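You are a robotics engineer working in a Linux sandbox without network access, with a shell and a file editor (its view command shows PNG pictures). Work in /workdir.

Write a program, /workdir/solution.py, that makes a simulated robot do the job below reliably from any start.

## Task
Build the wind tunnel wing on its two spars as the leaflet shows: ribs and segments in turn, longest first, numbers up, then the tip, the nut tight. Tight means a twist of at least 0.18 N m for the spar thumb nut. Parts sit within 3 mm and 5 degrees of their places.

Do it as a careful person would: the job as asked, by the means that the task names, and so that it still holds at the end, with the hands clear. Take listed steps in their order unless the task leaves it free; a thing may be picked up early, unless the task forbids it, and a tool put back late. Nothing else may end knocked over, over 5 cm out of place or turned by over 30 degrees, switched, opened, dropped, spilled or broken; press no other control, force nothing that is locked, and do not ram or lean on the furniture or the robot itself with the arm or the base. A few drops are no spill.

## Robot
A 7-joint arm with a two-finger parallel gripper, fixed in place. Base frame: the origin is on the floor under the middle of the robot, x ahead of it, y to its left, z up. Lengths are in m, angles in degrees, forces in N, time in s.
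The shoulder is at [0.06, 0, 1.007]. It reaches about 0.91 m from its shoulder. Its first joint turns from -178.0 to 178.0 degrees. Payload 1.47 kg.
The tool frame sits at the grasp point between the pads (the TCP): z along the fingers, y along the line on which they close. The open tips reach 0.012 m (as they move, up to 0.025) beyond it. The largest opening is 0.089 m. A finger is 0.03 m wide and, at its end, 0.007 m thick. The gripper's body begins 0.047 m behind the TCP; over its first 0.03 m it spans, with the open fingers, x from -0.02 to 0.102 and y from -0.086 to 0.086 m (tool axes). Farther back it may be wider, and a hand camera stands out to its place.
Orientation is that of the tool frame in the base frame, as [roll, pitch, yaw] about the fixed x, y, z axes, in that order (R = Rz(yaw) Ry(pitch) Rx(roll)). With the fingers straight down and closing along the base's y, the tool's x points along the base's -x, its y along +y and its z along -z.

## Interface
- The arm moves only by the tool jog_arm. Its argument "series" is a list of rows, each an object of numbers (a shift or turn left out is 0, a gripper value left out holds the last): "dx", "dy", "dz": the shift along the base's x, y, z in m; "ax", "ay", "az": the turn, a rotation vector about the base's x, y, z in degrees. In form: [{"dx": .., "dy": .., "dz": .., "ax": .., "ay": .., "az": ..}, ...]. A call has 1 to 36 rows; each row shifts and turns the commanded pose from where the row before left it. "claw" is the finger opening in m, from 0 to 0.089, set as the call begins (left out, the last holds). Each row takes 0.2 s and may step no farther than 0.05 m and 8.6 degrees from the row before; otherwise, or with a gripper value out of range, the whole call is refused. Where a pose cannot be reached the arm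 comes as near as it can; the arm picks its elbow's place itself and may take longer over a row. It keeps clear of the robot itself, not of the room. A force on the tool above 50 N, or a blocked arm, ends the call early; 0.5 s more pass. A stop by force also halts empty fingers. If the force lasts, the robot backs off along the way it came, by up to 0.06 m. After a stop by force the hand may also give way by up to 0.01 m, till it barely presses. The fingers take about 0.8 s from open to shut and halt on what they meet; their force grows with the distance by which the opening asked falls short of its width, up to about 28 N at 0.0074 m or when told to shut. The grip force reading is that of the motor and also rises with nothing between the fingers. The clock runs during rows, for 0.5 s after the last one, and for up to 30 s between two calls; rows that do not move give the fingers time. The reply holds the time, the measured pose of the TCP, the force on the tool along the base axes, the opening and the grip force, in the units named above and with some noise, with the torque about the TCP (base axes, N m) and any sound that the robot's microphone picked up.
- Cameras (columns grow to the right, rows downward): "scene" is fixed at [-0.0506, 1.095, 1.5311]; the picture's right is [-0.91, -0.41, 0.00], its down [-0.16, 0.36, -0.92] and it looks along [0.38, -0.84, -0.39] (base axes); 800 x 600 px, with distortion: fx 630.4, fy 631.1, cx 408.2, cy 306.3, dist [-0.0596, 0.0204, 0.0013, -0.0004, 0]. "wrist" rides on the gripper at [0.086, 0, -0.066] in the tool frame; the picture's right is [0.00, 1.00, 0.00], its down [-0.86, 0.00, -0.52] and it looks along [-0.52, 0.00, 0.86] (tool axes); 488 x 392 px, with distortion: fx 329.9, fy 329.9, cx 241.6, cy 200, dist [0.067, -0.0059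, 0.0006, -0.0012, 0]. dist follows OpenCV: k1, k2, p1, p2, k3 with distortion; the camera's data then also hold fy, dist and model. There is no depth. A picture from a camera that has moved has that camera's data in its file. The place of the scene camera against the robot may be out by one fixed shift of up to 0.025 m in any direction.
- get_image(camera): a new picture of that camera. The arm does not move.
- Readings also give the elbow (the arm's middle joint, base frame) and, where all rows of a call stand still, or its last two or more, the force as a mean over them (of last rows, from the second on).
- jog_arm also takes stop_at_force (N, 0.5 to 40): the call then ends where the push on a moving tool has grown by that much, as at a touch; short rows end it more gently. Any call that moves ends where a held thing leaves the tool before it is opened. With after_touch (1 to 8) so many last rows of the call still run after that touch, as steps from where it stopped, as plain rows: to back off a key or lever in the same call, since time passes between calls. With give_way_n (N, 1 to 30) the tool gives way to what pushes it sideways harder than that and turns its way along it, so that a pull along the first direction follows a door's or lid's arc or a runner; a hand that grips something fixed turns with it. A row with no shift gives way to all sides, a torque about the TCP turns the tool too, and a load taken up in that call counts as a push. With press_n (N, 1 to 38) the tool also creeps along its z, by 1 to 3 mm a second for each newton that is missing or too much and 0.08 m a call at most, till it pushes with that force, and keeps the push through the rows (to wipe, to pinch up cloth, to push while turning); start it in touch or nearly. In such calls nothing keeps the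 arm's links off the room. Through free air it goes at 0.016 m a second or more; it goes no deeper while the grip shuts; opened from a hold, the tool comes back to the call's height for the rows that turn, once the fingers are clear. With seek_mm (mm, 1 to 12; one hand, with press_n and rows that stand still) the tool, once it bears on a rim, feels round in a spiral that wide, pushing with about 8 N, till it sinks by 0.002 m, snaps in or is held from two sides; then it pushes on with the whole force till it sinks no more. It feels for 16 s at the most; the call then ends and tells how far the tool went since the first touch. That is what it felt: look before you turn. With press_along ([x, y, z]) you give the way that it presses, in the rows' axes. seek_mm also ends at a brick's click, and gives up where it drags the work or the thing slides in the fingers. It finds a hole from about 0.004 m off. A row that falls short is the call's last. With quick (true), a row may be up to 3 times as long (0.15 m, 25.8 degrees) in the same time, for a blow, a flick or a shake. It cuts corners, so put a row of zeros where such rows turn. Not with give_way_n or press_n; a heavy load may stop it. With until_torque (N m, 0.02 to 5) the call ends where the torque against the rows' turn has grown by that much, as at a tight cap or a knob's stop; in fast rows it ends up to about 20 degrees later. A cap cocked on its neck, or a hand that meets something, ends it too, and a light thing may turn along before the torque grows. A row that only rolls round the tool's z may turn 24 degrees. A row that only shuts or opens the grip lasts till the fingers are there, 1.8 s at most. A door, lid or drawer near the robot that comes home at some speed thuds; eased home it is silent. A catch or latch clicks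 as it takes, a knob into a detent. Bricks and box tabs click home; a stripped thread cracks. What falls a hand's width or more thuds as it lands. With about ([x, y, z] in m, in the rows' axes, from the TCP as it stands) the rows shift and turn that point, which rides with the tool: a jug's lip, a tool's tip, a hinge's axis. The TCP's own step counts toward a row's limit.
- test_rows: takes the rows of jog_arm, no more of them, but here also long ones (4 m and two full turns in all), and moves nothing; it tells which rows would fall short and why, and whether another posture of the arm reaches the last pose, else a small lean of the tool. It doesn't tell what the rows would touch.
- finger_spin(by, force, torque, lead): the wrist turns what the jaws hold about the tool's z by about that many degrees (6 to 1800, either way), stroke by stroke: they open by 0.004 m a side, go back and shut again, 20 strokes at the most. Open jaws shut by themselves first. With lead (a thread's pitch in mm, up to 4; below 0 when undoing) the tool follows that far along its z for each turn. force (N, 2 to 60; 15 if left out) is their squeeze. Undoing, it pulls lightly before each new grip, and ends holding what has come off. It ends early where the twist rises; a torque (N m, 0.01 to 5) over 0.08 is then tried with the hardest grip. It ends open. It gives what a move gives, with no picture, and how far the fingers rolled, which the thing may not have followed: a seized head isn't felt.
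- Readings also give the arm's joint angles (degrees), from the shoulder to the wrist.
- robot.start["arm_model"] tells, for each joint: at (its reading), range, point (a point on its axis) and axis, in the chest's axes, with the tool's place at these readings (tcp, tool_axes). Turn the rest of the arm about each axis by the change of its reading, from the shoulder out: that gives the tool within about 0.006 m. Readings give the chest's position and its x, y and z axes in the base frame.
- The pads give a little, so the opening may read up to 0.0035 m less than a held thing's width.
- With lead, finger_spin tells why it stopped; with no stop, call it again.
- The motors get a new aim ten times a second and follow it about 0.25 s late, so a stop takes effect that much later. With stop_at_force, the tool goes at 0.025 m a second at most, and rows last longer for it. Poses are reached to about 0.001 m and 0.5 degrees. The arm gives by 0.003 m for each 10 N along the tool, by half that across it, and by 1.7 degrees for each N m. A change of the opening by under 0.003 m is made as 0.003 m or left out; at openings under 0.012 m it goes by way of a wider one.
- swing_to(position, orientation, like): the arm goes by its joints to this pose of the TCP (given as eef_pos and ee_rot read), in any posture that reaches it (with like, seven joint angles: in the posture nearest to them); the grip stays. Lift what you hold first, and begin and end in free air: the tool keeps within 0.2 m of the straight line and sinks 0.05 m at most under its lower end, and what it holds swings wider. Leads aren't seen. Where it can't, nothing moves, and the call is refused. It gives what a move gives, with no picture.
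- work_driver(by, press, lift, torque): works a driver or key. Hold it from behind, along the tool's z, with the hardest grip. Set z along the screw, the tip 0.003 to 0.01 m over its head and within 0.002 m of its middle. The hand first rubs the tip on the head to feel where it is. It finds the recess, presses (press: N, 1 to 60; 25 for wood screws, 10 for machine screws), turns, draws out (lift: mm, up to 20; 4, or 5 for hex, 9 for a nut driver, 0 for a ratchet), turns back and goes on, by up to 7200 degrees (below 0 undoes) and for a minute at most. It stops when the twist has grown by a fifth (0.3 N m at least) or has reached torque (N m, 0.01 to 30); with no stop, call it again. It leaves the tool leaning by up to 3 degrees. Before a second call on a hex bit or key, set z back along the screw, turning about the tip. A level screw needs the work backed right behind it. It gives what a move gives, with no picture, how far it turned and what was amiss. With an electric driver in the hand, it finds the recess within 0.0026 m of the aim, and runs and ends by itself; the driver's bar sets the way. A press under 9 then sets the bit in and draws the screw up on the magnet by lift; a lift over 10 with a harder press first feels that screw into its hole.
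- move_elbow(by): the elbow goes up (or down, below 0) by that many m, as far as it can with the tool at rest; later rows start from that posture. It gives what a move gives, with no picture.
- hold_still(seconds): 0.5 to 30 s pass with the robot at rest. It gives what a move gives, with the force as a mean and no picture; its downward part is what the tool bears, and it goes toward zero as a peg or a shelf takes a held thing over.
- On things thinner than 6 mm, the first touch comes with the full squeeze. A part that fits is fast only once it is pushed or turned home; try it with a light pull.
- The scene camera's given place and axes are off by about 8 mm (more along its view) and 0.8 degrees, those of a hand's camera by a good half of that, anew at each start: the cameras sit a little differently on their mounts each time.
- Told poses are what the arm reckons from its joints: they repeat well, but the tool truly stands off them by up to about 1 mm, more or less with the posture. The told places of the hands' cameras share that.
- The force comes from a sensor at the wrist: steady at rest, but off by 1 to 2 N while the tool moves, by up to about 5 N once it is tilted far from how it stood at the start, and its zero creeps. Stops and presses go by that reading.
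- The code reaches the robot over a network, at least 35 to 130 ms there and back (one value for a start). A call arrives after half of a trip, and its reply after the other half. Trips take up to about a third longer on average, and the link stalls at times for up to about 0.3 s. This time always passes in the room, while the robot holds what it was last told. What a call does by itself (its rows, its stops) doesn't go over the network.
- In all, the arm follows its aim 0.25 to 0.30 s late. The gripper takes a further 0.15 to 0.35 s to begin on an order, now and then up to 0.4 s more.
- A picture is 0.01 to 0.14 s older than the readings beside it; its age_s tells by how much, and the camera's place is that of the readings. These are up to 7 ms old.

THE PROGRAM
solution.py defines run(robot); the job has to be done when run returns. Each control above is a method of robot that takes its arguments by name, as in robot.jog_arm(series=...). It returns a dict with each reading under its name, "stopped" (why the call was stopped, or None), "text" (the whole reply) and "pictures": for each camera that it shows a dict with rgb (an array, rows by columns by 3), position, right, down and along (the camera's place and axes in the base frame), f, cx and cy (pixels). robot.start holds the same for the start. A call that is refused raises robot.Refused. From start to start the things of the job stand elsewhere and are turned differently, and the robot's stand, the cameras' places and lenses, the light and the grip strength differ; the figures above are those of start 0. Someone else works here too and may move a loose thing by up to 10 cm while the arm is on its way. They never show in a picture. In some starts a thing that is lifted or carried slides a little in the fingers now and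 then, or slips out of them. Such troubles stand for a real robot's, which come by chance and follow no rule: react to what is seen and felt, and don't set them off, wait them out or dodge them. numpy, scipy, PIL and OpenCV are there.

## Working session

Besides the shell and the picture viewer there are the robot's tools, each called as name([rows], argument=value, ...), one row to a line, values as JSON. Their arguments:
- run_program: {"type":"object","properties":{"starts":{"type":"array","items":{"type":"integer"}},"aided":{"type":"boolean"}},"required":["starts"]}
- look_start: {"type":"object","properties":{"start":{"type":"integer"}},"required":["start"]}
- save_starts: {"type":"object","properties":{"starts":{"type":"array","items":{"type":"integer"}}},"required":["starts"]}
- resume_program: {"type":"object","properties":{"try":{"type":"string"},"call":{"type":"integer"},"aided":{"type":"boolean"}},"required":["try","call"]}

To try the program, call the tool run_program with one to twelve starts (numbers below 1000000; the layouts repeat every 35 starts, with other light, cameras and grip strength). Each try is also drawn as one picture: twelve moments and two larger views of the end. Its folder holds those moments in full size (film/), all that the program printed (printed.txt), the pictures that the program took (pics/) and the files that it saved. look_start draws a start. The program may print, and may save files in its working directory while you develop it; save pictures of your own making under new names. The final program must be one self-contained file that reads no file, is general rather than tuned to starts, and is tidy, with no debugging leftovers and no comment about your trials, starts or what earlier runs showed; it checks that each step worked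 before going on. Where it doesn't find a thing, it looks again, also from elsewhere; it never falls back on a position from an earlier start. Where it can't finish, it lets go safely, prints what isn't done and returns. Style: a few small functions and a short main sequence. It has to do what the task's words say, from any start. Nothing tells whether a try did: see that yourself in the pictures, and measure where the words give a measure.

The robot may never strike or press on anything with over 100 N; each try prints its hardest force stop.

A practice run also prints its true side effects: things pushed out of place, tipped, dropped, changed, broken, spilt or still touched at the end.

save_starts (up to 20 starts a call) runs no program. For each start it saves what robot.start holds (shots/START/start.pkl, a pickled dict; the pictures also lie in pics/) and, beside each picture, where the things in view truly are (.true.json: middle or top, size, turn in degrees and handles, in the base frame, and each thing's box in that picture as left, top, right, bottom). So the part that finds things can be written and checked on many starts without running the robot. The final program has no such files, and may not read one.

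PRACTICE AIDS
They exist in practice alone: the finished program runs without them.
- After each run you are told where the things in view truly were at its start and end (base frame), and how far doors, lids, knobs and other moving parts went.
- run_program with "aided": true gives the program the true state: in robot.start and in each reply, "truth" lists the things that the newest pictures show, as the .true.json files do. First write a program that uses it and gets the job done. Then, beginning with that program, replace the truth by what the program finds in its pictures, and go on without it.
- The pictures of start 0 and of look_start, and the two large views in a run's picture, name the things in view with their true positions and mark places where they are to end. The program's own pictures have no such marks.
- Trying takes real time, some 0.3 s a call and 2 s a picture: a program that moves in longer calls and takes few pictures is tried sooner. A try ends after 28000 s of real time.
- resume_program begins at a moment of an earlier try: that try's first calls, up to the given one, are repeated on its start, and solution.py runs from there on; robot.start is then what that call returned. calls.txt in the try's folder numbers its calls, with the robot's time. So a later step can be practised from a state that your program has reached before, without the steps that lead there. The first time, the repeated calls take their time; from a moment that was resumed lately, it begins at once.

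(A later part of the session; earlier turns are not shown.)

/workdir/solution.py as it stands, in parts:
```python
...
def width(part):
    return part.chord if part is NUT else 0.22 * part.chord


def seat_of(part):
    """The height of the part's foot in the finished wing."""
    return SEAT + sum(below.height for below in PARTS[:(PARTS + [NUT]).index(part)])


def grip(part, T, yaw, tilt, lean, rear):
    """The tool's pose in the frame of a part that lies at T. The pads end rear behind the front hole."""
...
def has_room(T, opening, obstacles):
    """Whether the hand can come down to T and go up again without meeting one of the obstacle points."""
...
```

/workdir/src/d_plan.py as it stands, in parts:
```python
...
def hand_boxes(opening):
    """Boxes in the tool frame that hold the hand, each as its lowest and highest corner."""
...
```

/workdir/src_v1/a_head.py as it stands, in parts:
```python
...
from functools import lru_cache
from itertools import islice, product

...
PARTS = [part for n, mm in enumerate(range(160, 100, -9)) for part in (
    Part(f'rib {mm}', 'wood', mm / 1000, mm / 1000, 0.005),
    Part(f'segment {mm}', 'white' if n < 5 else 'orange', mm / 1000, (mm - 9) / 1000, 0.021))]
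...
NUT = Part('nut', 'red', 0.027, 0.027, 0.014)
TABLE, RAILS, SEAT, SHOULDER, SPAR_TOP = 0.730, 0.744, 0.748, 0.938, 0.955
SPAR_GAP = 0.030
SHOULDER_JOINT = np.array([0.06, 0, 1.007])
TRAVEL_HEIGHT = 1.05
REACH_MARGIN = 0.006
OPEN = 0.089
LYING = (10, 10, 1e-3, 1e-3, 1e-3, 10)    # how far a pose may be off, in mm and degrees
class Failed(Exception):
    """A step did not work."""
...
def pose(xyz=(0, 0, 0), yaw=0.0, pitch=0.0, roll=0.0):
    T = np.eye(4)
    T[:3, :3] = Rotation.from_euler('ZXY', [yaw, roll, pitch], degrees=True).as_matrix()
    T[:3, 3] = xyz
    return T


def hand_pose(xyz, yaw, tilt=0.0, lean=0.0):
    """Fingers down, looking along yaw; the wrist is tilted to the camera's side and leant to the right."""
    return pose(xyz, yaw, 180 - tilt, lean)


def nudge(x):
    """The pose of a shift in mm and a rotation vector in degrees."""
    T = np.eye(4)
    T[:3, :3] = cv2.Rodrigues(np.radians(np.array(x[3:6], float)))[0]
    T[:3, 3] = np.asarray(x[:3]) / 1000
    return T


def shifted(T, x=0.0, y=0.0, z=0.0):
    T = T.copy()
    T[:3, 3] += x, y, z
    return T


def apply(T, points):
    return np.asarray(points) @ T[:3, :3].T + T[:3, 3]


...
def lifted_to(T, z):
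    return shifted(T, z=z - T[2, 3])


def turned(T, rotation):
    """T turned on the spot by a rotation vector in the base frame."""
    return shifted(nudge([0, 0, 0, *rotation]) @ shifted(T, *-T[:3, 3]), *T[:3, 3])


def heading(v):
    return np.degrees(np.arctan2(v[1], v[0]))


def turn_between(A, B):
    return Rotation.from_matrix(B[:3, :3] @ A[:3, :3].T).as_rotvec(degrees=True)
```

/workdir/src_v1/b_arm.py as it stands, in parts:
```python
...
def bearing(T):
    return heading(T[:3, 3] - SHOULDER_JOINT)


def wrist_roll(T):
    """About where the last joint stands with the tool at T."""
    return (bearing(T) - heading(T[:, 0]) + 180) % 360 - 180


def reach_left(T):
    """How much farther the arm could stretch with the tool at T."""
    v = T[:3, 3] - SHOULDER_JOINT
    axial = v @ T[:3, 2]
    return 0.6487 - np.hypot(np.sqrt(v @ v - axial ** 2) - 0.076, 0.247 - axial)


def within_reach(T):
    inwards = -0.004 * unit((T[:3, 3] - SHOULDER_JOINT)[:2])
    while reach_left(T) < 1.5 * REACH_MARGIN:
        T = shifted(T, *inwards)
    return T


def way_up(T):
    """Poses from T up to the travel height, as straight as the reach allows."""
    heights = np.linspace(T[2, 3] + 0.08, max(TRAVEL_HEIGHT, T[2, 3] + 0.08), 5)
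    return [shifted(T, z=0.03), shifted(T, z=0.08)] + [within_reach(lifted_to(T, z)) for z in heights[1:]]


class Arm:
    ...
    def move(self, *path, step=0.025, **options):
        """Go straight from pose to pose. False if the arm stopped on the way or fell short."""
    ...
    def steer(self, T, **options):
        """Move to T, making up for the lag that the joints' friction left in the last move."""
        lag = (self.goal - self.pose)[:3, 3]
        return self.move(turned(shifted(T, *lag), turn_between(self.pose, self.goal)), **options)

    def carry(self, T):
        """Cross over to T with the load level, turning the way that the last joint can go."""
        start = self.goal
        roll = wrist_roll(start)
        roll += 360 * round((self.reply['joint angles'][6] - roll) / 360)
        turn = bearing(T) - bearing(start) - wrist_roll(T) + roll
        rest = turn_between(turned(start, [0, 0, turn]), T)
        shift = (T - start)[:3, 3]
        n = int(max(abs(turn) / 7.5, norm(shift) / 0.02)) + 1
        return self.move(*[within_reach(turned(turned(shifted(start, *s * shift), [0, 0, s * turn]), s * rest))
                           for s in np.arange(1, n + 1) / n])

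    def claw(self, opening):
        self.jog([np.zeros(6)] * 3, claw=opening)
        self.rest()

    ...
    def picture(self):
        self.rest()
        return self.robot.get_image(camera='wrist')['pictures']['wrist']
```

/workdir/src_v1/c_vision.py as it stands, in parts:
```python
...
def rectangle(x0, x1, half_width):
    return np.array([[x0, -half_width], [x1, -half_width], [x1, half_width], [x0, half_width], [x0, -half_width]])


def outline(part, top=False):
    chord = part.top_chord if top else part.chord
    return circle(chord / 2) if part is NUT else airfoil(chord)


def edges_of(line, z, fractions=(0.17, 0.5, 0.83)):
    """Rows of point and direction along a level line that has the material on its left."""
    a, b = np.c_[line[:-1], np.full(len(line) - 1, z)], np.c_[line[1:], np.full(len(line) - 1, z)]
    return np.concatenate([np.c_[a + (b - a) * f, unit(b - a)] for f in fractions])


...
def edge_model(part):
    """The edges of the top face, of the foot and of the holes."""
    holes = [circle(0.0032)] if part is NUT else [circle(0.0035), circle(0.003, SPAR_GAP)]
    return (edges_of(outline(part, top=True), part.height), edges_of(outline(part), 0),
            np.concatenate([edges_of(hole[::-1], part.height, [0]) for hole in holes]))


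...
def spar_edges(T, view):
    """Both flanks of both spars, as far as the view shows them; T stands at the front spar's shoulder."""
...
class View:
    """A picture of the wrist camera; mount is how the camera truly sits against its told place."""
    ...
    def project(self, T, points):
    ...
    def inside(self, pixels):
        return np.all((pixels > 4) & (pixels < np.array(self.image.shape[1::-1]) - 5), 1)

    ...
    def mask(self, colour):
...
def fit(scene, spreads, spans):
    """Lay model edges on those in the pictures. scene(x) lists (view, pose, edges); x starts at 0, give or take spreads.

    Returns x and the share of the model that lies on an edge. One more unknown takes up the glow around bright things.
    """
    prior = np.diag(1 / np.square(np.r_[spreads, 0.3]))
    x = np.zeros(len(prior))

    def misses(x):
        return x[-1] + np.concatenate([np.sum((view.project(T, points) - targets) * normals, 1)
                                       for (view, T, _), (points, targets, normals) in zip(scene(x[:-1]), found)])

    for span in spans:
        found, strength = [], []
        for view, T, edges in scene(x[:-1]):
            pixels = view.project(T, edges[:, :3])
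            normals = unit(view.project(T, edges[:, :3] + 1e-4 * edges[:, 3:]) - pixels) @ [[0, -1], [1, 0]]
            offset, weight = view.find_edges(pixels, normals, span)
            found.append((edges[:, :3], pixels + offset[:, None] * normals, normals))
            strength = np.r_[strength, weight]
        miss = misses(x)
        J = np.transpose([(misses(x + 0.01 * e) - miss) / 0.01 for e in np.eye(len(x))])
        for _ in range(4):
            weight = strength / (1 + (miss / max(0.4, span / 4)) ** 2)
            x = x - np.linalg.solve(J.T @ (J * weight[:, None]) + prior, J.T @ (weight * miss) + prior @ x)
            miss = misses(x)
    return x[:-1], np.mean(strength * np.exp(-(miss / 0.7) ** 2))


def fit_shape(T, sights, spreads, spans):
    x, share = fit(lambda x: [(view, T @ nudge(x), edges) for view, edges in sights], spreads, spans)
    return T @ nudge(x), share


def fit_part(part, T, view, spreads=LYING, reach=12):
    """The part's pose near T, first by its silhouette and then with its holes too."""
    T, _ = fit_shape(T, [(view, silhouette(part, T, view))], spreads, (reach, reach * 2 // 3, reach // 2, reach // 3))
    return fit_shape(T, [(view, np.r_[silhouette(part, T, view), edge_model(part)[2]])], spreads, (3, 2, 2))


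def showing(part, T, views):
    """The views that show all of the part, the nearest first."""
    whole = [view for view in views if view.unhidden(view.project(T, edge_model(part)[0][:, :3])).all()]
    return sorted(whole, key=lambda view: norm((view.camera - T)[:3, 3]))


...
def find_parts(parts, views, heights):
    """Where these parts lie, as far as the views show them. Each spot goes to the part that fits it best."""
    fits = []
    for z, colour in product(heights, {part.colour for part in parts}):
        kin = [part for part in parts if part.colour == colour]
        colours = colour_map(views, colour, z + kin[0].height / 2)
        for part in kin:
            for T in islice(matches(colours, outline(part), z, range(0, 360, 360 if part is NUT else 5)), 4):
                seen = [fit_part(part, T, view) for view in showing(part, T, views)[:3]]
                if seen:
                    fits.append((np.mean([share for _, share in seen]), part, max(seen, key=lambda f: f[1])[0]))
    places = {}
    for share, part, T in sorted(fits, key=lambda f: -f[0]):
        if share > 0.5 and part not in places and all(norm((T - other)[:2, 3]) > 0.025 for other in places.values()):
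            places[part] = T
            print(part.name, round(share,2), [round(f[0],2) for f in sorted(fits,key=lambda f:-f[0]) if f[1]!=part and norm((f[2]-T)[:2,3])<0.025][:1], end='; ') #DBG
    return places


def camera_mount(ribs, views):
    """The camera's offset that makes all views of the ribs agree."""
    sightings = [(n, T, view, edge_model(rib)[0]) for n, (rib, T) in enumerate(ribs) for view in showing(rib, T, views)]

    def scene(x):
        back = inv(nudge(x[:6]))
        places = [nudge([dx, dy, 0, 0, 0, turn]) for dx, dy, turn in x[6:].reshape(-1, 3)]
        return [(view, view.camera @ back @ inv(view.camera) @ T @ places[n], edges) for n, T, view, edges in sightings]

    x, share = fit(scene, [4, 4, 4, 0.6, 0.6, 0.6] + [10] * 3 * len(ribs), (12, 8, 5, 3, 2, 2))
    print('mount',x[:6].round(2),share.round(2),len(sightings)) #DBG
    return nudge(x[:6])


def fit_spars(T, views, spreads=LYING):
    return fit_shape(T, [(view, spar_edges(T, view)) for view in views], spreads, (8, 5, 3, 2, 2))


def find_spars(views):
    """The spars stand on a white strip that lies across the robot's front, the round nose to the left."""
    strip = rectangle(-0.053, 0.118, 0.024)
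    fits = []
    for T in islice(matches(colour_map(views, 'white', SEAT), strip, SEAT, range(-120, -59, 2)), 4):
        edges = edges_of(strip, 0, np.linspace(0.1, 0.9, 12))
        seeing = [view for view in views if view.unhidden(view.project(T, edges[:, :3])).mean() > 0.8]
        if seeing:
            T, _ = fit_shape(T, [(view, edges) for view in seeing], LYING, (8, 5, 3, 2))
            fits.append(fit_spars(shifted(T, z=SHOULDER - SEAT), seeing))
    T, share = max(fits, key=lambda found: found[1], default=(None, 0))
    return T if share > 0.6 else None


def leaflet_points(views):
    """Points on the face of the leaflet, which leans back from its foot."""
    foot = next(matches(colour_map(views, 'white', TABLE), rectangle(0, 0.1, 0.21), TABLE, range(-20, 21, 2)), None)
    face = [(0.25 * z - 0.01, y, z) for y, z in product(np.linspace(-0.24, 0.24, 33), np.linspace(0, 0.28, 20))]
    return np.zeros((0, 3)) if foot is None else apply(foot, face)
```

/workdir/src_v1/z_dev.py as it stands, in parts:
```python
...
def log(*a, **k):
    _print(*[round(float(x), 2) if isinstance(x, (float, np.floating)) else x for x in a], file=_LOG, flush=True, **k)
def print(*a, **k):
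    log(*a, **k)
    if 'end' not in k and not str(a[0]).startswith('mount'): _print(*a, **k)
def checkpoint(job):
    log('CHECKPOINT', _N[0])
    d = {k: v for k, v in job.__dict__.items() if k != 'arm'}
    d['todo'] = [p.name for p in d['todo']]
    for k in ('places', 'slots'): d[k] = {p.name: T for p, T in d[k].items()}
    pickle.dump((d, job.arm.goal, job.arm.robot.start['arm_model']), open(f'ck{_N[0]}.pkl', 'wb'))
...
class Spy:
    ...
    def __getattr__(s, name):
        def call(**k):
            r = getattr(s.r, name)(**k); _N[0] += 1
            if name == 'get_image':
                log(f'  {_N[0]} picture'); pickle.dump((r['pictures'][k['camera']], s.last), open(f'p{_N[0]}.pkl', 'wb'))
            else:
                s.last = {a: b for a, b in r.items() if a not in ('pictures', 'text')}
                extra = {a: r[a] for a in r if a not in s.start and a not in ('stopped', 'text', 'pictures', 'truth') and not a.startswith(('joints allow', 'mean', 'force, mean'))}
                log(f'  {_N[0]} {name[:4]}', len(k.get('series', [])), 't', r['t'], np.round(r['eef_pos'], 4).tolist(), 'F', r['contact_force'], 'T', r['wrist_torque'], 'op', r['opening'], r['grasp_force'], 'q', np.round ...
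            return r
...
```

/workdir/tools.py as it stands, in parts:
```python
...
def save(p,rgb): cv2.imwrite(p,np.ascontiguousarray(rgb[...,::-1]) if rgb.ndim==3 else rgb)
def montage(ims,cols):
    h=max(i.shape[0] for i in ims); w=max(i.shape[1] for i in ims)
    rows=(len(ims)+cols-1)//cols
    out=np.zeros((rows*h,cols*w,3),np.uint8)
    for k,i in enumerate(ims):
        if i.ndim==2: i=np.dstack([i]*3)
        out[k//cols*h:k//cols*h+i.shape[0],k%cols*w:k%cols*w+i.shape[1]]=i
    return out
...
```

```bash
cd /workdir && python3 - <<'E'
import re
p='src/b_arm.py'; s=open(p).read()
a=s.index('    def carry(self, T):'); b=s.index('    def claw(self')
s=s[:a]+'''    def crossing(self, start, end):
        """Poses from start to end that keep the load level and turn the way that the last joint can go."""
        roll = wrist_roll(start)
        roll += 360 * round((self.reply['joint angles'][6] - roll) / 360)
        turn = bearing(end) - bearing(start) - wrist_roll(end) + roll
        rest = turn_between(turned(start, [0, 0, turn]), end)
        shift = (end - start)[:3, 3]
        n = int(max(abs(turn) / 7.5, norm(shift) / 0.02)) + 1
        return [within_reach(turned(turned(shifted(start, *s * shift), [0, 0, s * turn]), s * rest))
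                for s in np.arange(1, n + 1) / n]

'''+s[b:]
s=s.replace('''        lag = (self.goal - self.pose)[:3, 3]
        return self.move(turned(shifted(T, *lag), turn_between(self.pose, self.goal)), **options)''','''        lag = np.r_[(self.goal - self.pose)[:3, 3], turn_between(self.pose, self.goal)]
        return self.move(turned(shifted(T, *lag[:3]), lag[3:]), **options)''')
open(p,'w').write(s)

p='src/c_vision.py'; s=open(p).read()
s=s.replace('''        found, strength = [], []
''','''        found, strength, inside = [], [], 0
''').replace('''            strength = np.r_[strength, weight]
''','''            strength, inside = np.r_[strength, weight], inside + view.inside(pixels).sum()
''').replace('np.mean(strength * np.exp(-(miss / 0.7) ** 2))','np.sum(strength * np.exp(-(miss / 0.7) ** 2)) / max(inside, len(miss) / 2)')
a=s.index('def camera_mount'); b=s.index('def fit_spars')
s=s[:a]+'''def calibrate(things, spreads):
    """The camera's offset that makes all views agree, and the poses that follow. things: (pose, [(view, edges)])."""
    def places(x):
        return [T @ nudge([dx, dy, 0, 0, 0, turn]) for (T, _), (dx, dy, turn) in zip(things, x[6:].reshape(-1, 3))]

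    def scene(x):
        back = inv(nudge(x[:6]))
        return [(view, view.camera @ back @ inv(view.camera) @ T, edges)
                for T, (_, sights) in zip(places(x), things) for view, edges in sights]

    x, share = fit(scene, list(spreads) + [10] * 3 * len(things), (12, 8, 5, 3, 2, 2))
    print('mount',x[:6].round(2),share.round(2)) #DBG
    return nudge(x[:6]), places(x), share


'''+s[b:]
a=s.index('def fit_spars'); b=s.index('def find_spars')
s=s[:a]+s[b:]
s=s.replace('''            fits.append(fit_spars(shifted(T, z=SHOULDER - SEAT), seeing))
''','''            T = lifted_to(T, SHOULDER)
            fits.append(fit_shape(T, [(view, spar_edges(T, view)) for view in seeing], LYING, (8, 5, 3, 2, 2)))
''')
s=s.replace('''                    fits.append((np.mean([share for _, share in seen]), part, max(seen, key=lambda f: f[1])[0]))
''','''                    scatter = norm(np.std([found[:2, 3] for found, _ in seen], 0))
                    fits.append((np.mean([share for _, share in seen]) - 20 * min(scatter, 0.01), part,
                                 max(seen, key=lambda f: f[1])[0]))
''')
s=s.replace('''def showing(part, T, views):''','''def fit_held(part, T, view):
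    """The pose of a part in the hand, which may have slid or swung between the pads."""
    best = T, 0
    for dx, pitch in sorted(product((0, -8, 8), (0, -10, 10)), key=norm):
        found = fit_part(part, T @ nudge([dx, 0, 0, 0, pitch, 0]), view, (5, 1, 3, 2, 5, 2), 18)
        best = max(best, found, key=lambda f: f[1])
        if best[1] > 0.75:
            break
    return best


def colour_share(part, T, view, colour):
    """How much of the part's top face has this colour."""
    line = 0.7 * outline(part, top=True)
    pixels = view.project(T, np.c_[line, np.full(len(line), part.height)])
    return view.mask(colour)[tuple(np.int32(pixels[view.inside(pixels)].T[::-1]))].mean()


def showing(part, T, views):''')
open(p,'w').write(s)
E
cat > src/e_job.py <<'E'


# ---------------------------------------------------------------- the job

def survey_pose(bearing, side):
    x, y, _ = SHOULDER_JOINT + 0.46 * pose(yaw=bearing)[:3, 0]
    return hand_pose((x, y, 1.10), bearing + 90 * side, -15, -10 * side)


SURVEY = [survey_pose(b, -1) for b in (44, 21, -2, -25, -46)] + [survey_pose(b, 1) for b in (-54, -33, -11, 11, 33)]


class Job:
    def __init__(self, robot):
        self.arm = Arm(robot)
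        self.mount = np.eye(4)
        self.spars = None
        self.leaflet = np.zeros((0, 3))
        self.todo = PARTS + [NUT]
        self.places = {}       # where the loose parts lie
        self.taken_at = None   # the tool's pose at the last pick

    def look(self):
        return View(self.arm.picture(), self.mount)

    def rise(self):
        if self.arm.goal[2, 3] < TRAVEL_HEIGHT - 0.005 and not self.arm.move(*way_up(self.arm.goal)):
            raise Failed('the way up is blocked')

    def swing(self, T):
        self.rise()
        if abs(bearing(T) - bearing(self.arm.goal)) > 70:
            self.arm.swing(SURVEY[2])
        self.arm.swing(T)

    def survey(self):
        pictures = []
        for T in SURVEY:
            self.swing(T)
            pictures.append(self.arm.picture())
        return pictures

    def get_bearings(self):
        """Calibrate the camera on the ribs, then find everything."""
        pictures = self.survey()
        for _ in range(2):
            views = [View(picture, self.mount) for picture in pictures]
            ribs = find_parts(PARTS[:-1:2], views, [RAILS])
            if len(ribs) < 3:
                raise Failed('the ribs are not to be seen')
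            things = [(T, [(view, edge_model(rib)[0]) for view in showing(rib, T, views)]) for rib, T in ribs.items()]
            self.mount = self.mount @ calibrate(things, (4, 4, 4, 0.6, 0.6, 0.6))[0]
        views = [View(picture, self.mount) for picture in pictures]
        self.places = find_parts(self.todo, views, [TABLE, RAILS])
        self.leaflet = leaflet_points(views)
        self.spars = find_spars(views)
        if self.spars is None:
            raise Failed('the spars are not to be seen')

    def measure_spars(self):
        """Look at the spars from both ends of the stand, close to the poses in which the parts go on."""
        views = []
        for yaw, x in (0, -0.055), (180, 0.085):
            poses = [within_reach(self.spars @ pose((x, y, 0.065), roll=5) @ hand_pose((0, 0, 0), yaw, 6))
                     for y in (-0.09, -0.03, 0.03)]
            self.swing(within_reach(lifted_to(poses[0], TRAVEL_HEIGHT)))
            for T in poses:
                self.arm.move(T)
                views.append(self.look())
        things = [(self.spars, [(view, spar_edges(self.spars, view)) for view in views])]
        offset, (self.spars,), share = calibrate(things, (0.5, 0.5, 0.5, 0.1, 0.1, 0.1))
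        log('spars', self.spars[:3, 3], heading(self.spars[:, 0]), share) #DBG
        if share < 0.6:
            raise Failed('the spars are not where they seemed to be')
        self.mount = self.mount @ offset

    def obstacles(self, but):
        spars = [(x + dx, dy, -depth) for x, dx, dy, depth in
                 product((0, SPAR_GAP), (-0.008, 0.008), (-0.008, 0.008), np.arange(-0.022, 0.19, 0.01))]
        plate = edges_of(rectangle(-0.063, 0.128, 0.063), 0.742 - SHOULDER, np.linspace(0, 1, 20))[:, :3]
        places = {**self.places, **{part: lifted_to(self.spars, seat_of(part)) for part in PARTS if part not in self.todo}}
        parts = [apply(T, edge_model(part)[0][:, :3]) for part, T in places.items() if part is not but]
        return np.concatenate([apply(self.spars, np.r_[spars, plate]), self.leaflet, *parts])

    def locate(self, part):
        if part not in self.places:
            self.arm.claw(OPEN)
            views = [View(picture, self.mount) for picture in self.survey()]
            self.places = find_parts(self.todo, views, [TABLE, RAILS])
        if part not in self.places:
            raise Failed('it is not to be seen')
        return self.places.pop(part)

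    def choose_grip(self, part, T, candidates):
        boxes, obstacles = hand_boxes(width(part) + 0.010), self.obstacles(part)
        for G in candidates:
            if abs(wrist_roll(T @ G)) < 160 and has_room([T @ G] + way_up(T @ G), boxes, obstacles):
                return G
        raise Failed('no grip reaches it')

    def recognise(self, part, T):
        """The part's pose from close by, provided that no part of a similar size fits the picture better."""
        view = self.look()
        T, share = fit_part(part, T, view)
        rivals = [fit_part(other, T @ pose((0.22 * (part.chord - other.chord), 0, 0)), view)[1] for other in self.todo
                  if other is not part and other.colour == part.colour and abs(other.chord - part.chord) < 0.01]
        log('seen', part.name, T[:3, 3], heading(T[:, 0]), share, np.round(rivals, 2)) #DBG
        if share < max(rivals + [0.55]):
            raise Failed('it is no longer where it was')
        return T

    def holds(self, part):
        return abs(self.arm.reply['opening'] - width(part)) < 0.005

    def pick(self, part, candidates):
        """Come down on the part, looking twice on the way, then grip and lift it. Returns the grip."""
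        arm, T = self.arm, self.locate(part)
        G = self.choose_grip(part, T, candidates(part, T))
        log('GRIP', part.name, turn_between(hand_pose((0, 0, 0), 0), G).round(), wrist_roll(T @ G)) #DBG
        path = way_up(T @ G)
        self.swing(path[-1])
        arm.move(*path[:0:-1], claw=width(part) + 0.010)
        for height in (0.03, 0):
            T = self.recognise(part, T)
            if not arm.steer(shifted(T @ G, z=height), step=0.025 if height else 0.004, stop_at_force=4):
                arm.move(shifted(arm.pose, z=0.001))
        self.taken_at = arm.pose
        log('miss', (inv(T) @ arm.pose - G)[:3, 3] * 1000) #DBG
        arm.claw(0)
        if not (self.holds(part) and arm.move(shifted(arm.goal, z=0.06)) and self.holds(part)):
            raise Failed('the grip did not hold')
        return G

    def measure_grip(self, part, G):
        """The grip as it truly is."""
        view = self.look()
        T, share = fit_held(part, self.arm.pose @ inv(G), view)
        D = G @ inv(self.arm.pose) @ T; log('held', part.name, (D[:3, 3] * 1000).round(2), turn_between(np.eye(4), D).round(2), share) #DBG
        if share < 0.5 or not self.holds(part):
            raise Failed('it is not in the hand as it should be')
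        return inv(T) @ self.arm.pose

    def bring(self, part, G, goal):
        """Carry the part to just before the spars, low over the table if the way is free, and raise it there."""
        arm, top = self.arm, within_reach(shifted(lifted_to(goal, SPAR_TOP + 0.022), x=-0.15) @ G)
        load = apply(inv(G), np.concatenate(edge_model(part))[:, :3])
        boxes = np.r_[hand_boxes(width(part)), [[load.min(0) - 0.012, load.max(0) + 0.012]]]
        path = arm.crossing(arm.goal, lifted_to(top, arm.goal[2, 3]))
        if not has_room(path, boxes, self.obstacles(part)):
            path = way_up(arm.goal)
            path += arm.crossing(path[-1], lifted_to(top, TRAVEL_HEIGHT))
            log('high road') #DBG
        if not arm.move(*path, top):
            raise Failed('it did not get to the spars')

    def on_spars(self, part, G, z):
        """The tool's pose with the held part's foot at height z on the spars, leaning only if the reach demands it."""
        pivot = np.clip(SPAR_TOP - z, 0, part.height) / 2
        poses = [lifted_to(self.spars, z + pivot) @ pose(roll=roll) @ shifted(G, z=-pivot) for roll in np.arange(0, 12, 0.25)]
        return next((T for T in poses if reach_left(T) > REACH_MARGIN), poses[-1])

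    def feel(self, radius):
        """Press lightly on what blocks the part and spiral round, so that it drops over the spar."""
        start = shifted(self.arm.pose, z=-0.0015)
        spiral = [shifted(start, *radius * s * np.array([np.cos(19 * s), np.sin(19 * s)])) for s in np.linspace(0, 1, 33)]
        self.arm.move(*spiral, start)

    def thread(self, part, G):
        """Put the held part over both spars, lower it as far as the hand can go, and let it slide to its seat."""
        arm = self.arm
        G = self.measure_grip(part, G)
        if not arm.move(self.on_spars(part, G, SPAR_TOP + 0.022)):
            raise Failed('it did not get over the spars')
        self.measure_grip(part, G) #DBG
        for z in SPAR_TOP + np.array([0.014, 0.008, 0.003]):
            arm.steer(self.on_spars(part, G, z))
        for z in (SPAR_TOP - 0.007, SHOULDER + 0.003, SHOULDER - 0.006):
            for radius in (0.0015, 0.002, 0.003, None):
                log('hole', ((arm.pose @ inv(G) - self.spars)[:3, 3] * 1000).round(2), turn_between(self.spars, arm.pose @ inv(G)).round(2)) #DBG
                if arm.steer(self.on_spars(part, G, z), step=0.0015, stop_at_force=3):
                    break
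                if radius is None or not self.holds(part):
                    raise Failed('it does not go onto the spars')
                log('BLOCKED') #DBG
                self.feel(radius)
        tops = apply(self.spars, [(x, 0, SPAR_TOP - SHOULDER - depth) for x in (-0.003, 0.003) for depth in (-0.003, 0.02)])
        lowest = seat_of(part) + (0.010 if part.colour == 'wood' else 0.001)
        way_down = [self.on_spars(part, G, z) for z in np.arange(SHOULDER - 0.007, lowest, -0.004)]
        way_down = list(takewhile(lambda T: has_room([T], hand_boxes(0)[3:], tops), way_down))
        if way_down:
            arm.move(*way_down, stop_at_force=6)
        log('release', (arm.pose @ inv(G))[2, 3].round(4)) #DBG
        arm.claw(width(part) + 0.012)
        arm.move(self.on_spars(part, G, SPAR_TOP + 0.022))

    def seated(self, part):
        """Whether the picture shows the part at its place in the wing."""
        view, seat = self.look(), lifted_to(self.spars, seat_of(part))
        T, share = fit_part(part, seat, view, (0.5, 0.5, 5, 0.3, 0.3, 1))
        below = PARTS[PARTS.index(part) - 1].colour if part is not PARTS[0] else 'white'
        log('seated', part.name, ((T - seat)[:3, 3] * 1000).round(1), turn_between(seat, T).round(1), share, colour_share(part, T, view, part.colour), colour_share(part, T, view, below)) #DBG
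        return True

    def fit_on(self, part):
        G = self.pick(part, grips)
        self.bring(part, G, self.spars)
        self.thread(part, G)
        self.seated(part)
        self.todo.remove(part)
        checkpoint(self) #DBG


def run(robot):
    job = Job(robot)
    job.get_bearings()
    job.measure_spars()
    checkpoint(job) #DBG
    for part in PARTS:
        job.fit_on(part)
    job.rise()
E
sed -i 's/from itertools import islice, product/from itertools import islice, product, takewhile/' src/a_head.py
sed -i "s/for k in ('places', 'slots')/for k in ('places',)/; s/'op', r\['opening'\]/'op', round(r['opening'] * 1000, 1)/" src/z_dev.py
./build.sh dev && wc -l solution.py
```

```text
785 solution.py
```

run_program(starts=[2])

```text
start 2: the program ran to its end; ended at 862 s after 522 calls; force stops 0; side effects: none; picture: runs/016_start2/film.png
truly, at the start (base frame, m): first wing rib middle [0.491, 0.188, 0.746], turned 0.0 degrees; first wing segment middle [0.39, -0.137, 0.74], turned 86.0 degrees; second wing rib middle [0.49, 0.306, 0.746], turned 0.0 degrees; second wing segment middle [0.572, -0.458, 0.741], turned -179.0 degrees; third wing rib middle [0.492, 0.011, 0.746], turned 0.0 degrees; third wing segment middle [0.481, -0.363, 0.74], turned 21.0 degrees; fourth wing rib middle [0.491, 0.129, 0.746], turned 0.0 degrees; fourth wing segment middle [0.479, -0.523, 0.74], turned 1.0 degrees; fifth wing rib middle [0.492, -0.048, 0.746], turned 0.0 degrees; fifth wing segment middle [0.613, -0.258, 0.74], turned -6.0 degrees; sixth wing rib middle [0.491, 0.07, 0.746], turned 0.0 degrees; sixth wing segment middle [0.528, -0.18, 0.74], turned 5.0 degrees; seventh wing rib middle [0.49, 0.247, 0.746],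 turned 0.0 degrees; seventh wing segment middle [0.44, -0.287, 0.74], turned 10.0 degrees; wing tip middle [0.607, -0.353, 0.736], turned -117.0 degrees; spar thumb nut middle [0.437, -0.45, 0.737], turned 65.0 degrees
truly, at the end (base frame, m): first wing rib middle [0.651, -0.12, 0.75], turned -89.0 degrees; first wing segment middle [0.651, -0.12, 0.763], turned -90.0 degrees; second wing rib middle [0.65, -0.119, 0.776], turned -92.0 degrees; second wing segment middle [0.651, -0.118, 0.789], turned -91.0 degrees; third wing rib middle [0.651, -0.116, 0.802], turned -90.0 degrees; third wing segment middle [0.65, -0.116, 0.815], turned -91.0 degrees; fourth wing rib middle [0.652, -0.115, 0.828], turned -88.0 degrees; fourth wing segment middle [0.651, -0.115, 0.841], turned -90.0 degrees; fifth wing rib middle [0.651, -0.112, 0.854], turned -90.0 degrees; fifth wing segment middle [0.652, -0.112, 0.867], turned -89.0 degrees; sixth wing rib middle [0.651, -0.11, 0.879], turned -89.0 degrees; sixth wing segment middle [0.651, -0.11, 0.892], turned -90.0 degrees; seventh wing rib middle [0.651, -0.108, 0.905], turned -90.0 degrees; seventh wing segment middle [0.651, -0.108, 0.918], turned -90.0 degrees; wing tip middle [0.651, -0.107, 0.935], turned -90.0 degrees; spar thumb nut middle [0.437, -0.45, 0.737], turned 65.0 degrees
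```

```bash
cd /workdir; cat > ev.sh <<'E'
#!/bin/bash
# one line per part
python3 - "$@" <<'P'
import sys,re
for run in sys.argv[1:]:
    out='';holes=0
    for l in open(f'/workdir/runs/{run}/log.txt'):
        l=l.rstrip().replace('np.float64','')
        if l.startswith('  '):
            m=re.search(r'q \[[^\]]*\] (.*\S.*)',l)
            if m: out+=f' !{l.split()[0]}:'+m.group(1)[:70]
            continue
        if '; ' in l and 'mount' in l: l=l[l.index('mount'):]
        elif l.count('; ')>3: l='<survey>'+l.split('; ')[-1]
        l=re.sub(r'\s+',' ',l).replace('[ ','[').replace(' ]',']').replace('. ',' ').replace('.]',']')
        if l.startswith('GRIP'): out+='\n'+l.replace('GRIP ','').replace('segment','seg'); holes=0; continue
        l=re.sub(r'^(seen|held|seated) (rib \d+|segment \d+|tip|nut)',r'\1',l)
        if l.startswith('seen'): l='s'+l.split(']',1)[1].split(' ',2)[2]
        if l.startswith('hole'):
            holes+=1
            if holes>1: continue
        out+=' | '+l.replace('CHECKPOINT ','ck')
    print(run,out)
P
E
chmod +x ev.sh; ./ev.sh 016_start2
```

```text
016_start2  | mount [-0.35 1.52 -3.65 0.45 0.12 0.29] 0.95 | mount [-0.07 0.07 0 0.01 0.01 0] 0.95 | <survey> 32 swin 0 t 71.6 [0.5612, -0.0308, 1.0502] F [0.0, 0.0, 0.0] T [-0.01, 0.0, 0.01] op 88.9 0.1 q [16, 0, -17, 104, -6, 70, -89] | mount [-0.55 -0.55 -0.41 0.02 0.06 0.04] 0.87 | spars [0.6509 -0.0857 0.938] -90.1 0.87 | ck52
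rib 160 [0 0 0] -156.43 | s0.95 [0.33] | s0.87 [0.3] | miss [0.5727 -0.343 0.2765] | held [0.05 -0.5 0.3] [0.2 0.07 0.16] 0.87 | held [-0.02 -0.01 -0.02] [-0.05 0.04 -0] 0.89 | hole [0.13 -0.42 19.34] [-0.23 0 0.26] | release 0.9 !78: {'heard': 'thud'} | seated [-0.4 0.5 -6.1] [0.1 -0 0.5] 0.51 0.68 0.0 | ck82
seg 160 [0 0 0] 66.77 | s0.91 [0.28] | s0.86 [0.33] | miss [0.4662 -0.6574 0.5765] | held [-0.62 -0.32 0.35] [-0.34 0.17 0.52] 0.9 | held [-0.19 0.19 0] [0.01 0.01 -0.03] 0.91 | hole [0.1 -0 20.09] [-0.12 0.24 -0.08] !106:stopped in row 4: the force on the tool changed by as much as was aske | BLOCKED | release 0.89 !110: {'heard': 'thud'} | seated [-0.8 -0.7 12] [-0.1 -0 2.5] 0.37 0.71 0.0 | ck114
rib 151 [0 0 0] -144.4 | s0.96 [0.34] | s0.87 [0.28] | miss [-0.0436 0.0716 0.229] | held [0.13 -0.18 0.78] [0.05 0.16 -0.03] 0.88 | held [-0 -0.2 -0.01] [0.17 0.04 -0.02] 0.89 | hole [0.44 -0.08 20.37] [-0.14 -0.35 -0.04] | release 0.9 !140: {'heard': 'thud'} | seated [0.7 -0.2 0.2] [0.2 0 -1.5] 0.59 0.68 0.0 | ck144
seg 151 [0 0 0] -41.56 | s0.92 [0.43] | s0.84 [0.37] | miss [1.1059 0.3702 0.029] | held [-1.33 -0.35 1.51] [-0.1 0.29 -0.22] 0.91 | held [0.16 0.01 0.05] [0.08 -0.02 0.1] 0.9 | hole [0.25 -0.68 19.18] [-0.21 0.3 -0.03] | release 0.89 !170: {'heard': 'thud'} | seated [0.5 0.3 -0.6] [0.1 0.1 -1.2] 0.64 0.71 0.0 | ck174
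rib 142 [0 0 180] 1.09 | s0.94 [0.4] | s0.9 [0.22] | miss [0.4196 0.0146 -0.3002] | held [-5.18 -0.35 1.74] [1.33 10.7 0.05] 0.64 | held [0.25 -0 0.07] [-0.06 3.71 -0.19] 0.61 | hole [0.46 -0.15 19.59] [-0.1 0.06 -0.39] !196:stopped in row 7: the force on the tool changed by as much as was aske | BLOCKED !198:stopped in row 2: the force on the tool changed by as much as was aske | BLOCKED !202:stopped in row 7: the force on the tool changed by as much as was aske | BLOCKED !204:stopped in row 2: the force on the tool changed by as much as was aske | BLOCKED | release 0.9 | seated [-1.3 -2.1 -10.3] [-0 -0 -0.1] 0.28 0.87 0.0 | ck212
seg 142 [0 0 0] 115.97 | s0.91 [0.41] | s0.85 [0.32] | miss [-0.1072 -0.0069 -0.6002] | held [0.01 -0.19 -6.18] [-0.06 -1.12 -0.05] 0.91 | held [0.16 -0.16 -0.08] [-0.05 0.03 -0.08] 0.91 | hole [0.17 0.31 20.21] [-0.22 -0.03 -0.05] | release 0.88 | seated [-0.4 0.1 -12] [0.2 0 -1.5] 0.43 0.71 0.0 | ck243
rib 133 [0 0 180] 16.6 | s0.95 [0.43] | s0.81 [0.26] | miss [0.4607 0.1749 0.0889] | held [1.01 -0.58 0.51] [0.24 0.08 0.11] 0.84 | held [1.28 0.11 0.54] [0.14 -0.33 0.03] 0.79 | hole [0.1 -1.14 20] [0.08 0.16 0.21] !267:stopped in row 4: the force on the tool changed by as much as was aske | BLOCKED | release 0.9 | seated [-0.8 -0.5 -2.4] [-0.1 -0 -0.4] 0.43 0.89 0.0 | ck275
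seg 133 [0 0 0] 126.45 | s0.93 [0.57] | s0.89 [0.35] | miss [-0.4148 0.2476 -0.0111] | held [0.55 -0.22 1.33] [-0.22 0.23 -0.29] 0.92 | held [0.15 -0.25 -0.57] [0.04 0.1 0.03] 0.89 | hole [-0.23 -0.29 19.8] [0.14 0.02 -0.3] !300:stopped in row 3: the force on the tool changed by as much as was aske | BLOCKED | release 0.89 | seated [-0 0.4 1.2] [-0 -0 -0.4] 0.59 0.68 0.0 | ck308
rib 124 [0 0 180] -6.88 | s0.93 [0.38] | s0.87 [0.35] | miss [-0.0378 0.1482 0.0961] | held [0.93 -0.3 0.76] [-0.11 -0.24 0.08] 0.84 | held [1.37 0.03 0.88] [0.18 -0.52 -0.03] 0.75 | hole [0.3 -0.26 19.76] [0.06 -0.09 -0.33] | release 0.9 | seated [-0.4 -0.5 0.2] [-0 -0 1.2] 0.57 0.89 0.0 | ck338
seg 124 [0 0 180] -19.84 | s0.87 [] | s0.81 [] | miss [-0.1883 -0.2902 0.3961] | held [1.19 -0.16 0.21] [0.15 0.22 0.27] 0.77 | held [2.47 -0.05 1.24] [0.42 2.4 0.58] 0.59 | hole [0.14 0.48 19.6] [0.12 -0.15 0.26] | release 0.89 | seated [0 -1.1 1.5] [0.1 -0 1.1] 0.57 0.89 0.0 | ck368
rib 115 [0 0 180] 9.04 | s0.95 [0.39] | s0.9 [0.35] | miss [-0.4866 0.5161 -0.3788] | held [0.64 -0.61 0.79] [0.15 4.69 0.12] 0.86 | held [1 0.12 0.87] [0.51 -0.42 0.06] 0.79 | hole [0.08 0.3 20.4] [-0.01 -0.35 0.44] | release 0.9 | seated [-0.5 -2 -4.1] [0.1 -0 1.7] 0.49 0.89 0.0 | ck398
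seg 115 [0 0 0] 153.04 | s0.95 [0.21] | s0.88 [0.2] | miss [-0.3539 0.5048 -0.4788] | held [0.7 -0.11 1.28] [-0.2 0.16 -0.33] 0.94 | held [0.17 0.02 0.06] [-0.01 -0.1 0.05] 0.94 | hole [-0.12 0.33 21.18] [-0.04 0.1 0.26] | release 0.89 | seated [-0.1 0.7 -0.4] [0.2 -0 0.1] 0.77 0.79 0.0 | ck429
rib 106 [0 0 0] -150.03 | s0.96 [] | s0.92 [] | miss [-0.3025 0.183 -0.0357] | held [0.44 -0.56 0.62] [-0.56 -0.09 0.04] 0.87 | held [0.3 0.08 0.47] [-0.4 -0.03 -0.04] 0.87 | hole [-0.07 -0.46 20.73] [-0.29 -0.14 0.13] !453:stopped in row 5: the force on the tool changed by as much as was aske | BLOCKED | release 0.91 | seated [-0.3 0.7 -0.5] [-0 0 -0.3] 0.81 0.74 0.11 | ck461
seg 106 [0 0 0] 131.51 | s0.95 [] | s0.92 [] | miss [0.3734 0.0263 -0.7356] | held [-0.62 -0.25 1.2] [0.51 0.29 -0.04] 0.94 | held [0.18 0.17 0.21] [-0.18 0.01 0.02] 0.91 | hole [0.29 0.4 19.54] [-0.02 -0.11 -0.14] | release 0.91 | seated [-0.2 0.7 -0.7] [-0.1 0.1 -0.3] 0.87 1.0 0.0 | ck492
tip [0 0 0] -95.0 | s0.79 [] | s0.73 [] | miss [0.1091 -0.27 0.9254] | held [-0.67 -0.18 0.64] [0.18 0.16 0.66] 0.88 | held [0.13 -0.09 0.09] [0 0.11 -0.02] 0.84 | hole [-0.14 -0.33 20.09] [0.37 0.11 0.06] | release 0.93 | seated [-0.2 -0.2 -1.1] [0 -0.1 0.2] 0.87 1.0 0.0 | ck521
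```

View /workdir/runs/016_start2/film.png

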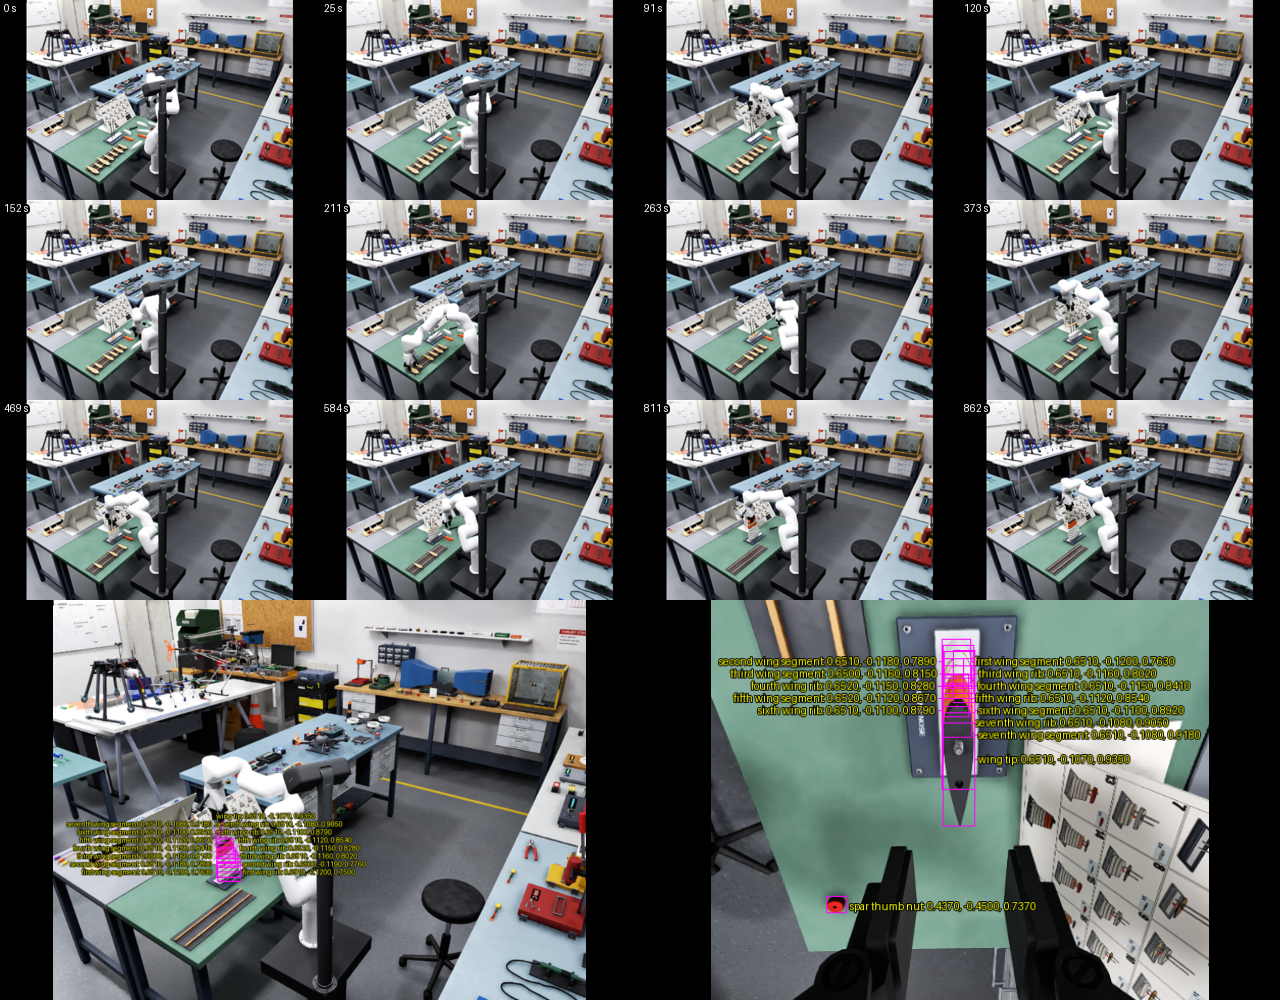

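```bash
cd /workdir && cat > tmp/lib.py <<'E'
import sys,time,os; sys.path.insert(0,'/workdir');sys.path.insert(0,'/workdir/tmp')
from tools import *
exec(''.join(l for n in ('a_head','b_arm','c_vision','d_plan') for l in open(f'/workdir/src/{n}.py') if '#DBG' not in l))
BY={p.name:p for p in PARTS+[NUT]}
def pic(run,n): return pickle.load(open(f'/workdir/runs/{run}/p{n}.pkl','rb'))
def ck(run,n=None):
    if n is None: n=min(int(f.split('ck')[-1][:-4]) for f in glob.glob(f'/workdir/runs/{run}/ck*.pkl'))
    return pickle.load(open(f'/workdir/runs/{run}/ck{n}.pkl','rb'))[0]
def toolpose(r):
    T=pose(r['eef_pos']); T[:3,:3]=Rotation.from_euler('xyz',r['ee_rot'],degrees=True).as_matrix(); return T
def events(run,key):
    n=None;out=[]
    for l in open(f'/workdir/runs/{run}/log.txt'):
        if l.endswith('picture\n'): n=int(l.split()[0])
        if l.startswith(key+' '):
            w=l.split(); out.append((n,BY[w[1] if w[1] in BY else w[1]+' '+w[2]]))
    return out
def draw(view,T,edges,s=1,col=(255,0,255),im=None):
    if im is None: im=cv2.resize((view.image*255).astype(np.uint8),None,fx=s,fy=s,interpolation=cv2.INTER_CUBIC)
    for p in view.project(T,edges[:,:3]):
        x,y=np.int32(np.round((p+0.5)*s-0.5))
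        if 0<=x<im.shape[1] and 0<=y<im.shape[0]: im[y,x]=col
    return im
E
cat > tmp/v1.py <<'E'
from lib import *
R='016_start2'; H=events(R,'held'); S=events(R,'seated'); print([(n,p.name) for n,p in H][8:22])
ims=[pic(R,H[k][0])[0]['rgb'][:,124:364] for k in (8,9,12,13,18,19)]+[pic(R,S[k][0])[0]['rgb'][:,124:364] for k in (0,1,4,5,9,12)]
save('tmp/m.png',montage(ims,6))
E
python3 tmp/v1.py; awk '/^GRIP rib 133/,/^CHECKPOINT/' runs/016_start2/log.txt | grep -v 'picture\| hold' | cut -c1-175 | sed -n '10,30p'
```

```text
[(189, 'rib 142'), (192, 'rib 142'), (228, 'segment 142'), (231, 'segment 142'), (258, 'rib 133'), (261, 'rib 133'), (291, 'segment 133'), (294, 'segment 133'), (323, 'rib 124'), (326, 'rib 124'), (353, 'segment 124'), (356, 'segment 124'), (383, 'rib 115'), (386, 'rib 115')]
  253 jog_ 3 t 437.7 [0.4829, 0.1298, 0.7609] F [-0.6, 0.5, -0.3] T [-0.09, -0.08, 0.0] op 29.3 20.2 q [16, 17, 1, 135, -1, 28, 18]  
  255 jog_ 3 t 440.0 [0.4819, 0.1296, 0.8205] F [-0.5, 0.6, -0.2] T [-0.1, -0.07, -0.01] op 29.3 19.7 q [16, 8, 2, 134, -1, 38, 17]  
  256 jog_ 20 t 444.6 [0.5, -0.1067, 0.9943] F [-0.1, 0.5, -0.6] T [-0.09, 0.0, -0.01] op 29.3 19.7 q [4, -4, -17, 117, -1, 67, 78]  
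held rib 133 [ 1.01 -0.58  0.51] [0.24 0.08 0.11] 0.84
  259 jog_ 7 t 447.8 [0.6514, -0.1058, 0.9938] F [0.1, 0.4, 0.1] T [-0.08, 0.01, -0.01] op 29.3 19.7 q [2, 26, -16, 78, 7, 76, 76]  
held rib 133 [1.28 0.11 0.54] [ 0.14 -0.33  0.03] 0.79
  262 jog_ 1 t 449.8 [0.6518, -0.1062, 0.9861] F [-0.6, 0.6, -0.3] T [-0.11, -0.07, 0.0] op 29.3 19.8 q [2, 26, -16, 79, 7, 75, 76]  
  263 jog_ 1 t 450.6 [0.6513, -0.1055, 0.9786] F [-0.2, 0.4, -0.4] T [-0.07, -0.03, 0.01] op 29.3 19.6 q [2, 27, -16, 80, 7, 74, 76]  
  264 jog_ 1 t 451.4 [0.6517, -0.1071, 0.9742] F [-0.2, 0.6, -0.5] T [-0.12, -0.01, 0.01] op 29.3 19.8 q [2, 27, -16, 80, 7, 74, 75]  
hole [ 0.1  -1.14 20.  ] [0.08 0.16 0.21]
  265 jog_ 7 t 453.5 [0.6515, -0.1055, 0.9641] F [-0.5, -0.5, -0.7] T [-0.09, -0.04, 0.0] op 29.3 19.8 q [2, 27, -16, 82, 7, 72, 76]  
hole [-0.13  0.43  9.87] [-0.02  0.26  0.21]
  266 jog_ 5 t 455.1 [0.652, -0.1052, 0.9569] F [-0.2, 0.3, -0.1] T [-0.11, -0.02, 0.01] op 29.3 19.8 q [2, 27, -16, 83, 7, 71, 76]  
hole [0.57 0.74 2.67] [-0.02  0.16 -0.29]
  267 jog_ 6 t 456.4 [0.6515, -0.1052, 0.9557] F [-0.8, 0.3, 0.7] T [-0.04, -0.02, 0.01] op 29.3 19.4 q [2, 27, -16, 84, 7, 70, 76] stopped in row 4: the force on the tool cha
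BLOCKED
  268 jog_ 34 t 463.8 [0.6516, -0.1055, 0.9535] F [-1.9, 0.1, -0.4] T [-0.11, -0.03, 0.02] op 29.3 20.6 q [2, 27, -16, 84, 7, 70, 76]  
hole [ 0.28  0.41 -0.77] [-0.12 -0.34 -0.19]
  269 jog_ 4 t 465.3 [0.6516, -0.1056, 0.9492] F [-0.2, 0.2, -0.3] T [-0.09, 0.0, 0.01] op 29.3 20.0 q [2, 28, -16, 84, 8, 70, 76]  
  270 jog_ 9 t 467.7 [0.6517, -0.1059, 0.9144] F [-0.4, 0.8, -0.5] T [-0.13, -0.05, 0.0] op 29.3 20.0 q [2, 29, -15, 87, 8, 65, 75]  
release 0.9
```

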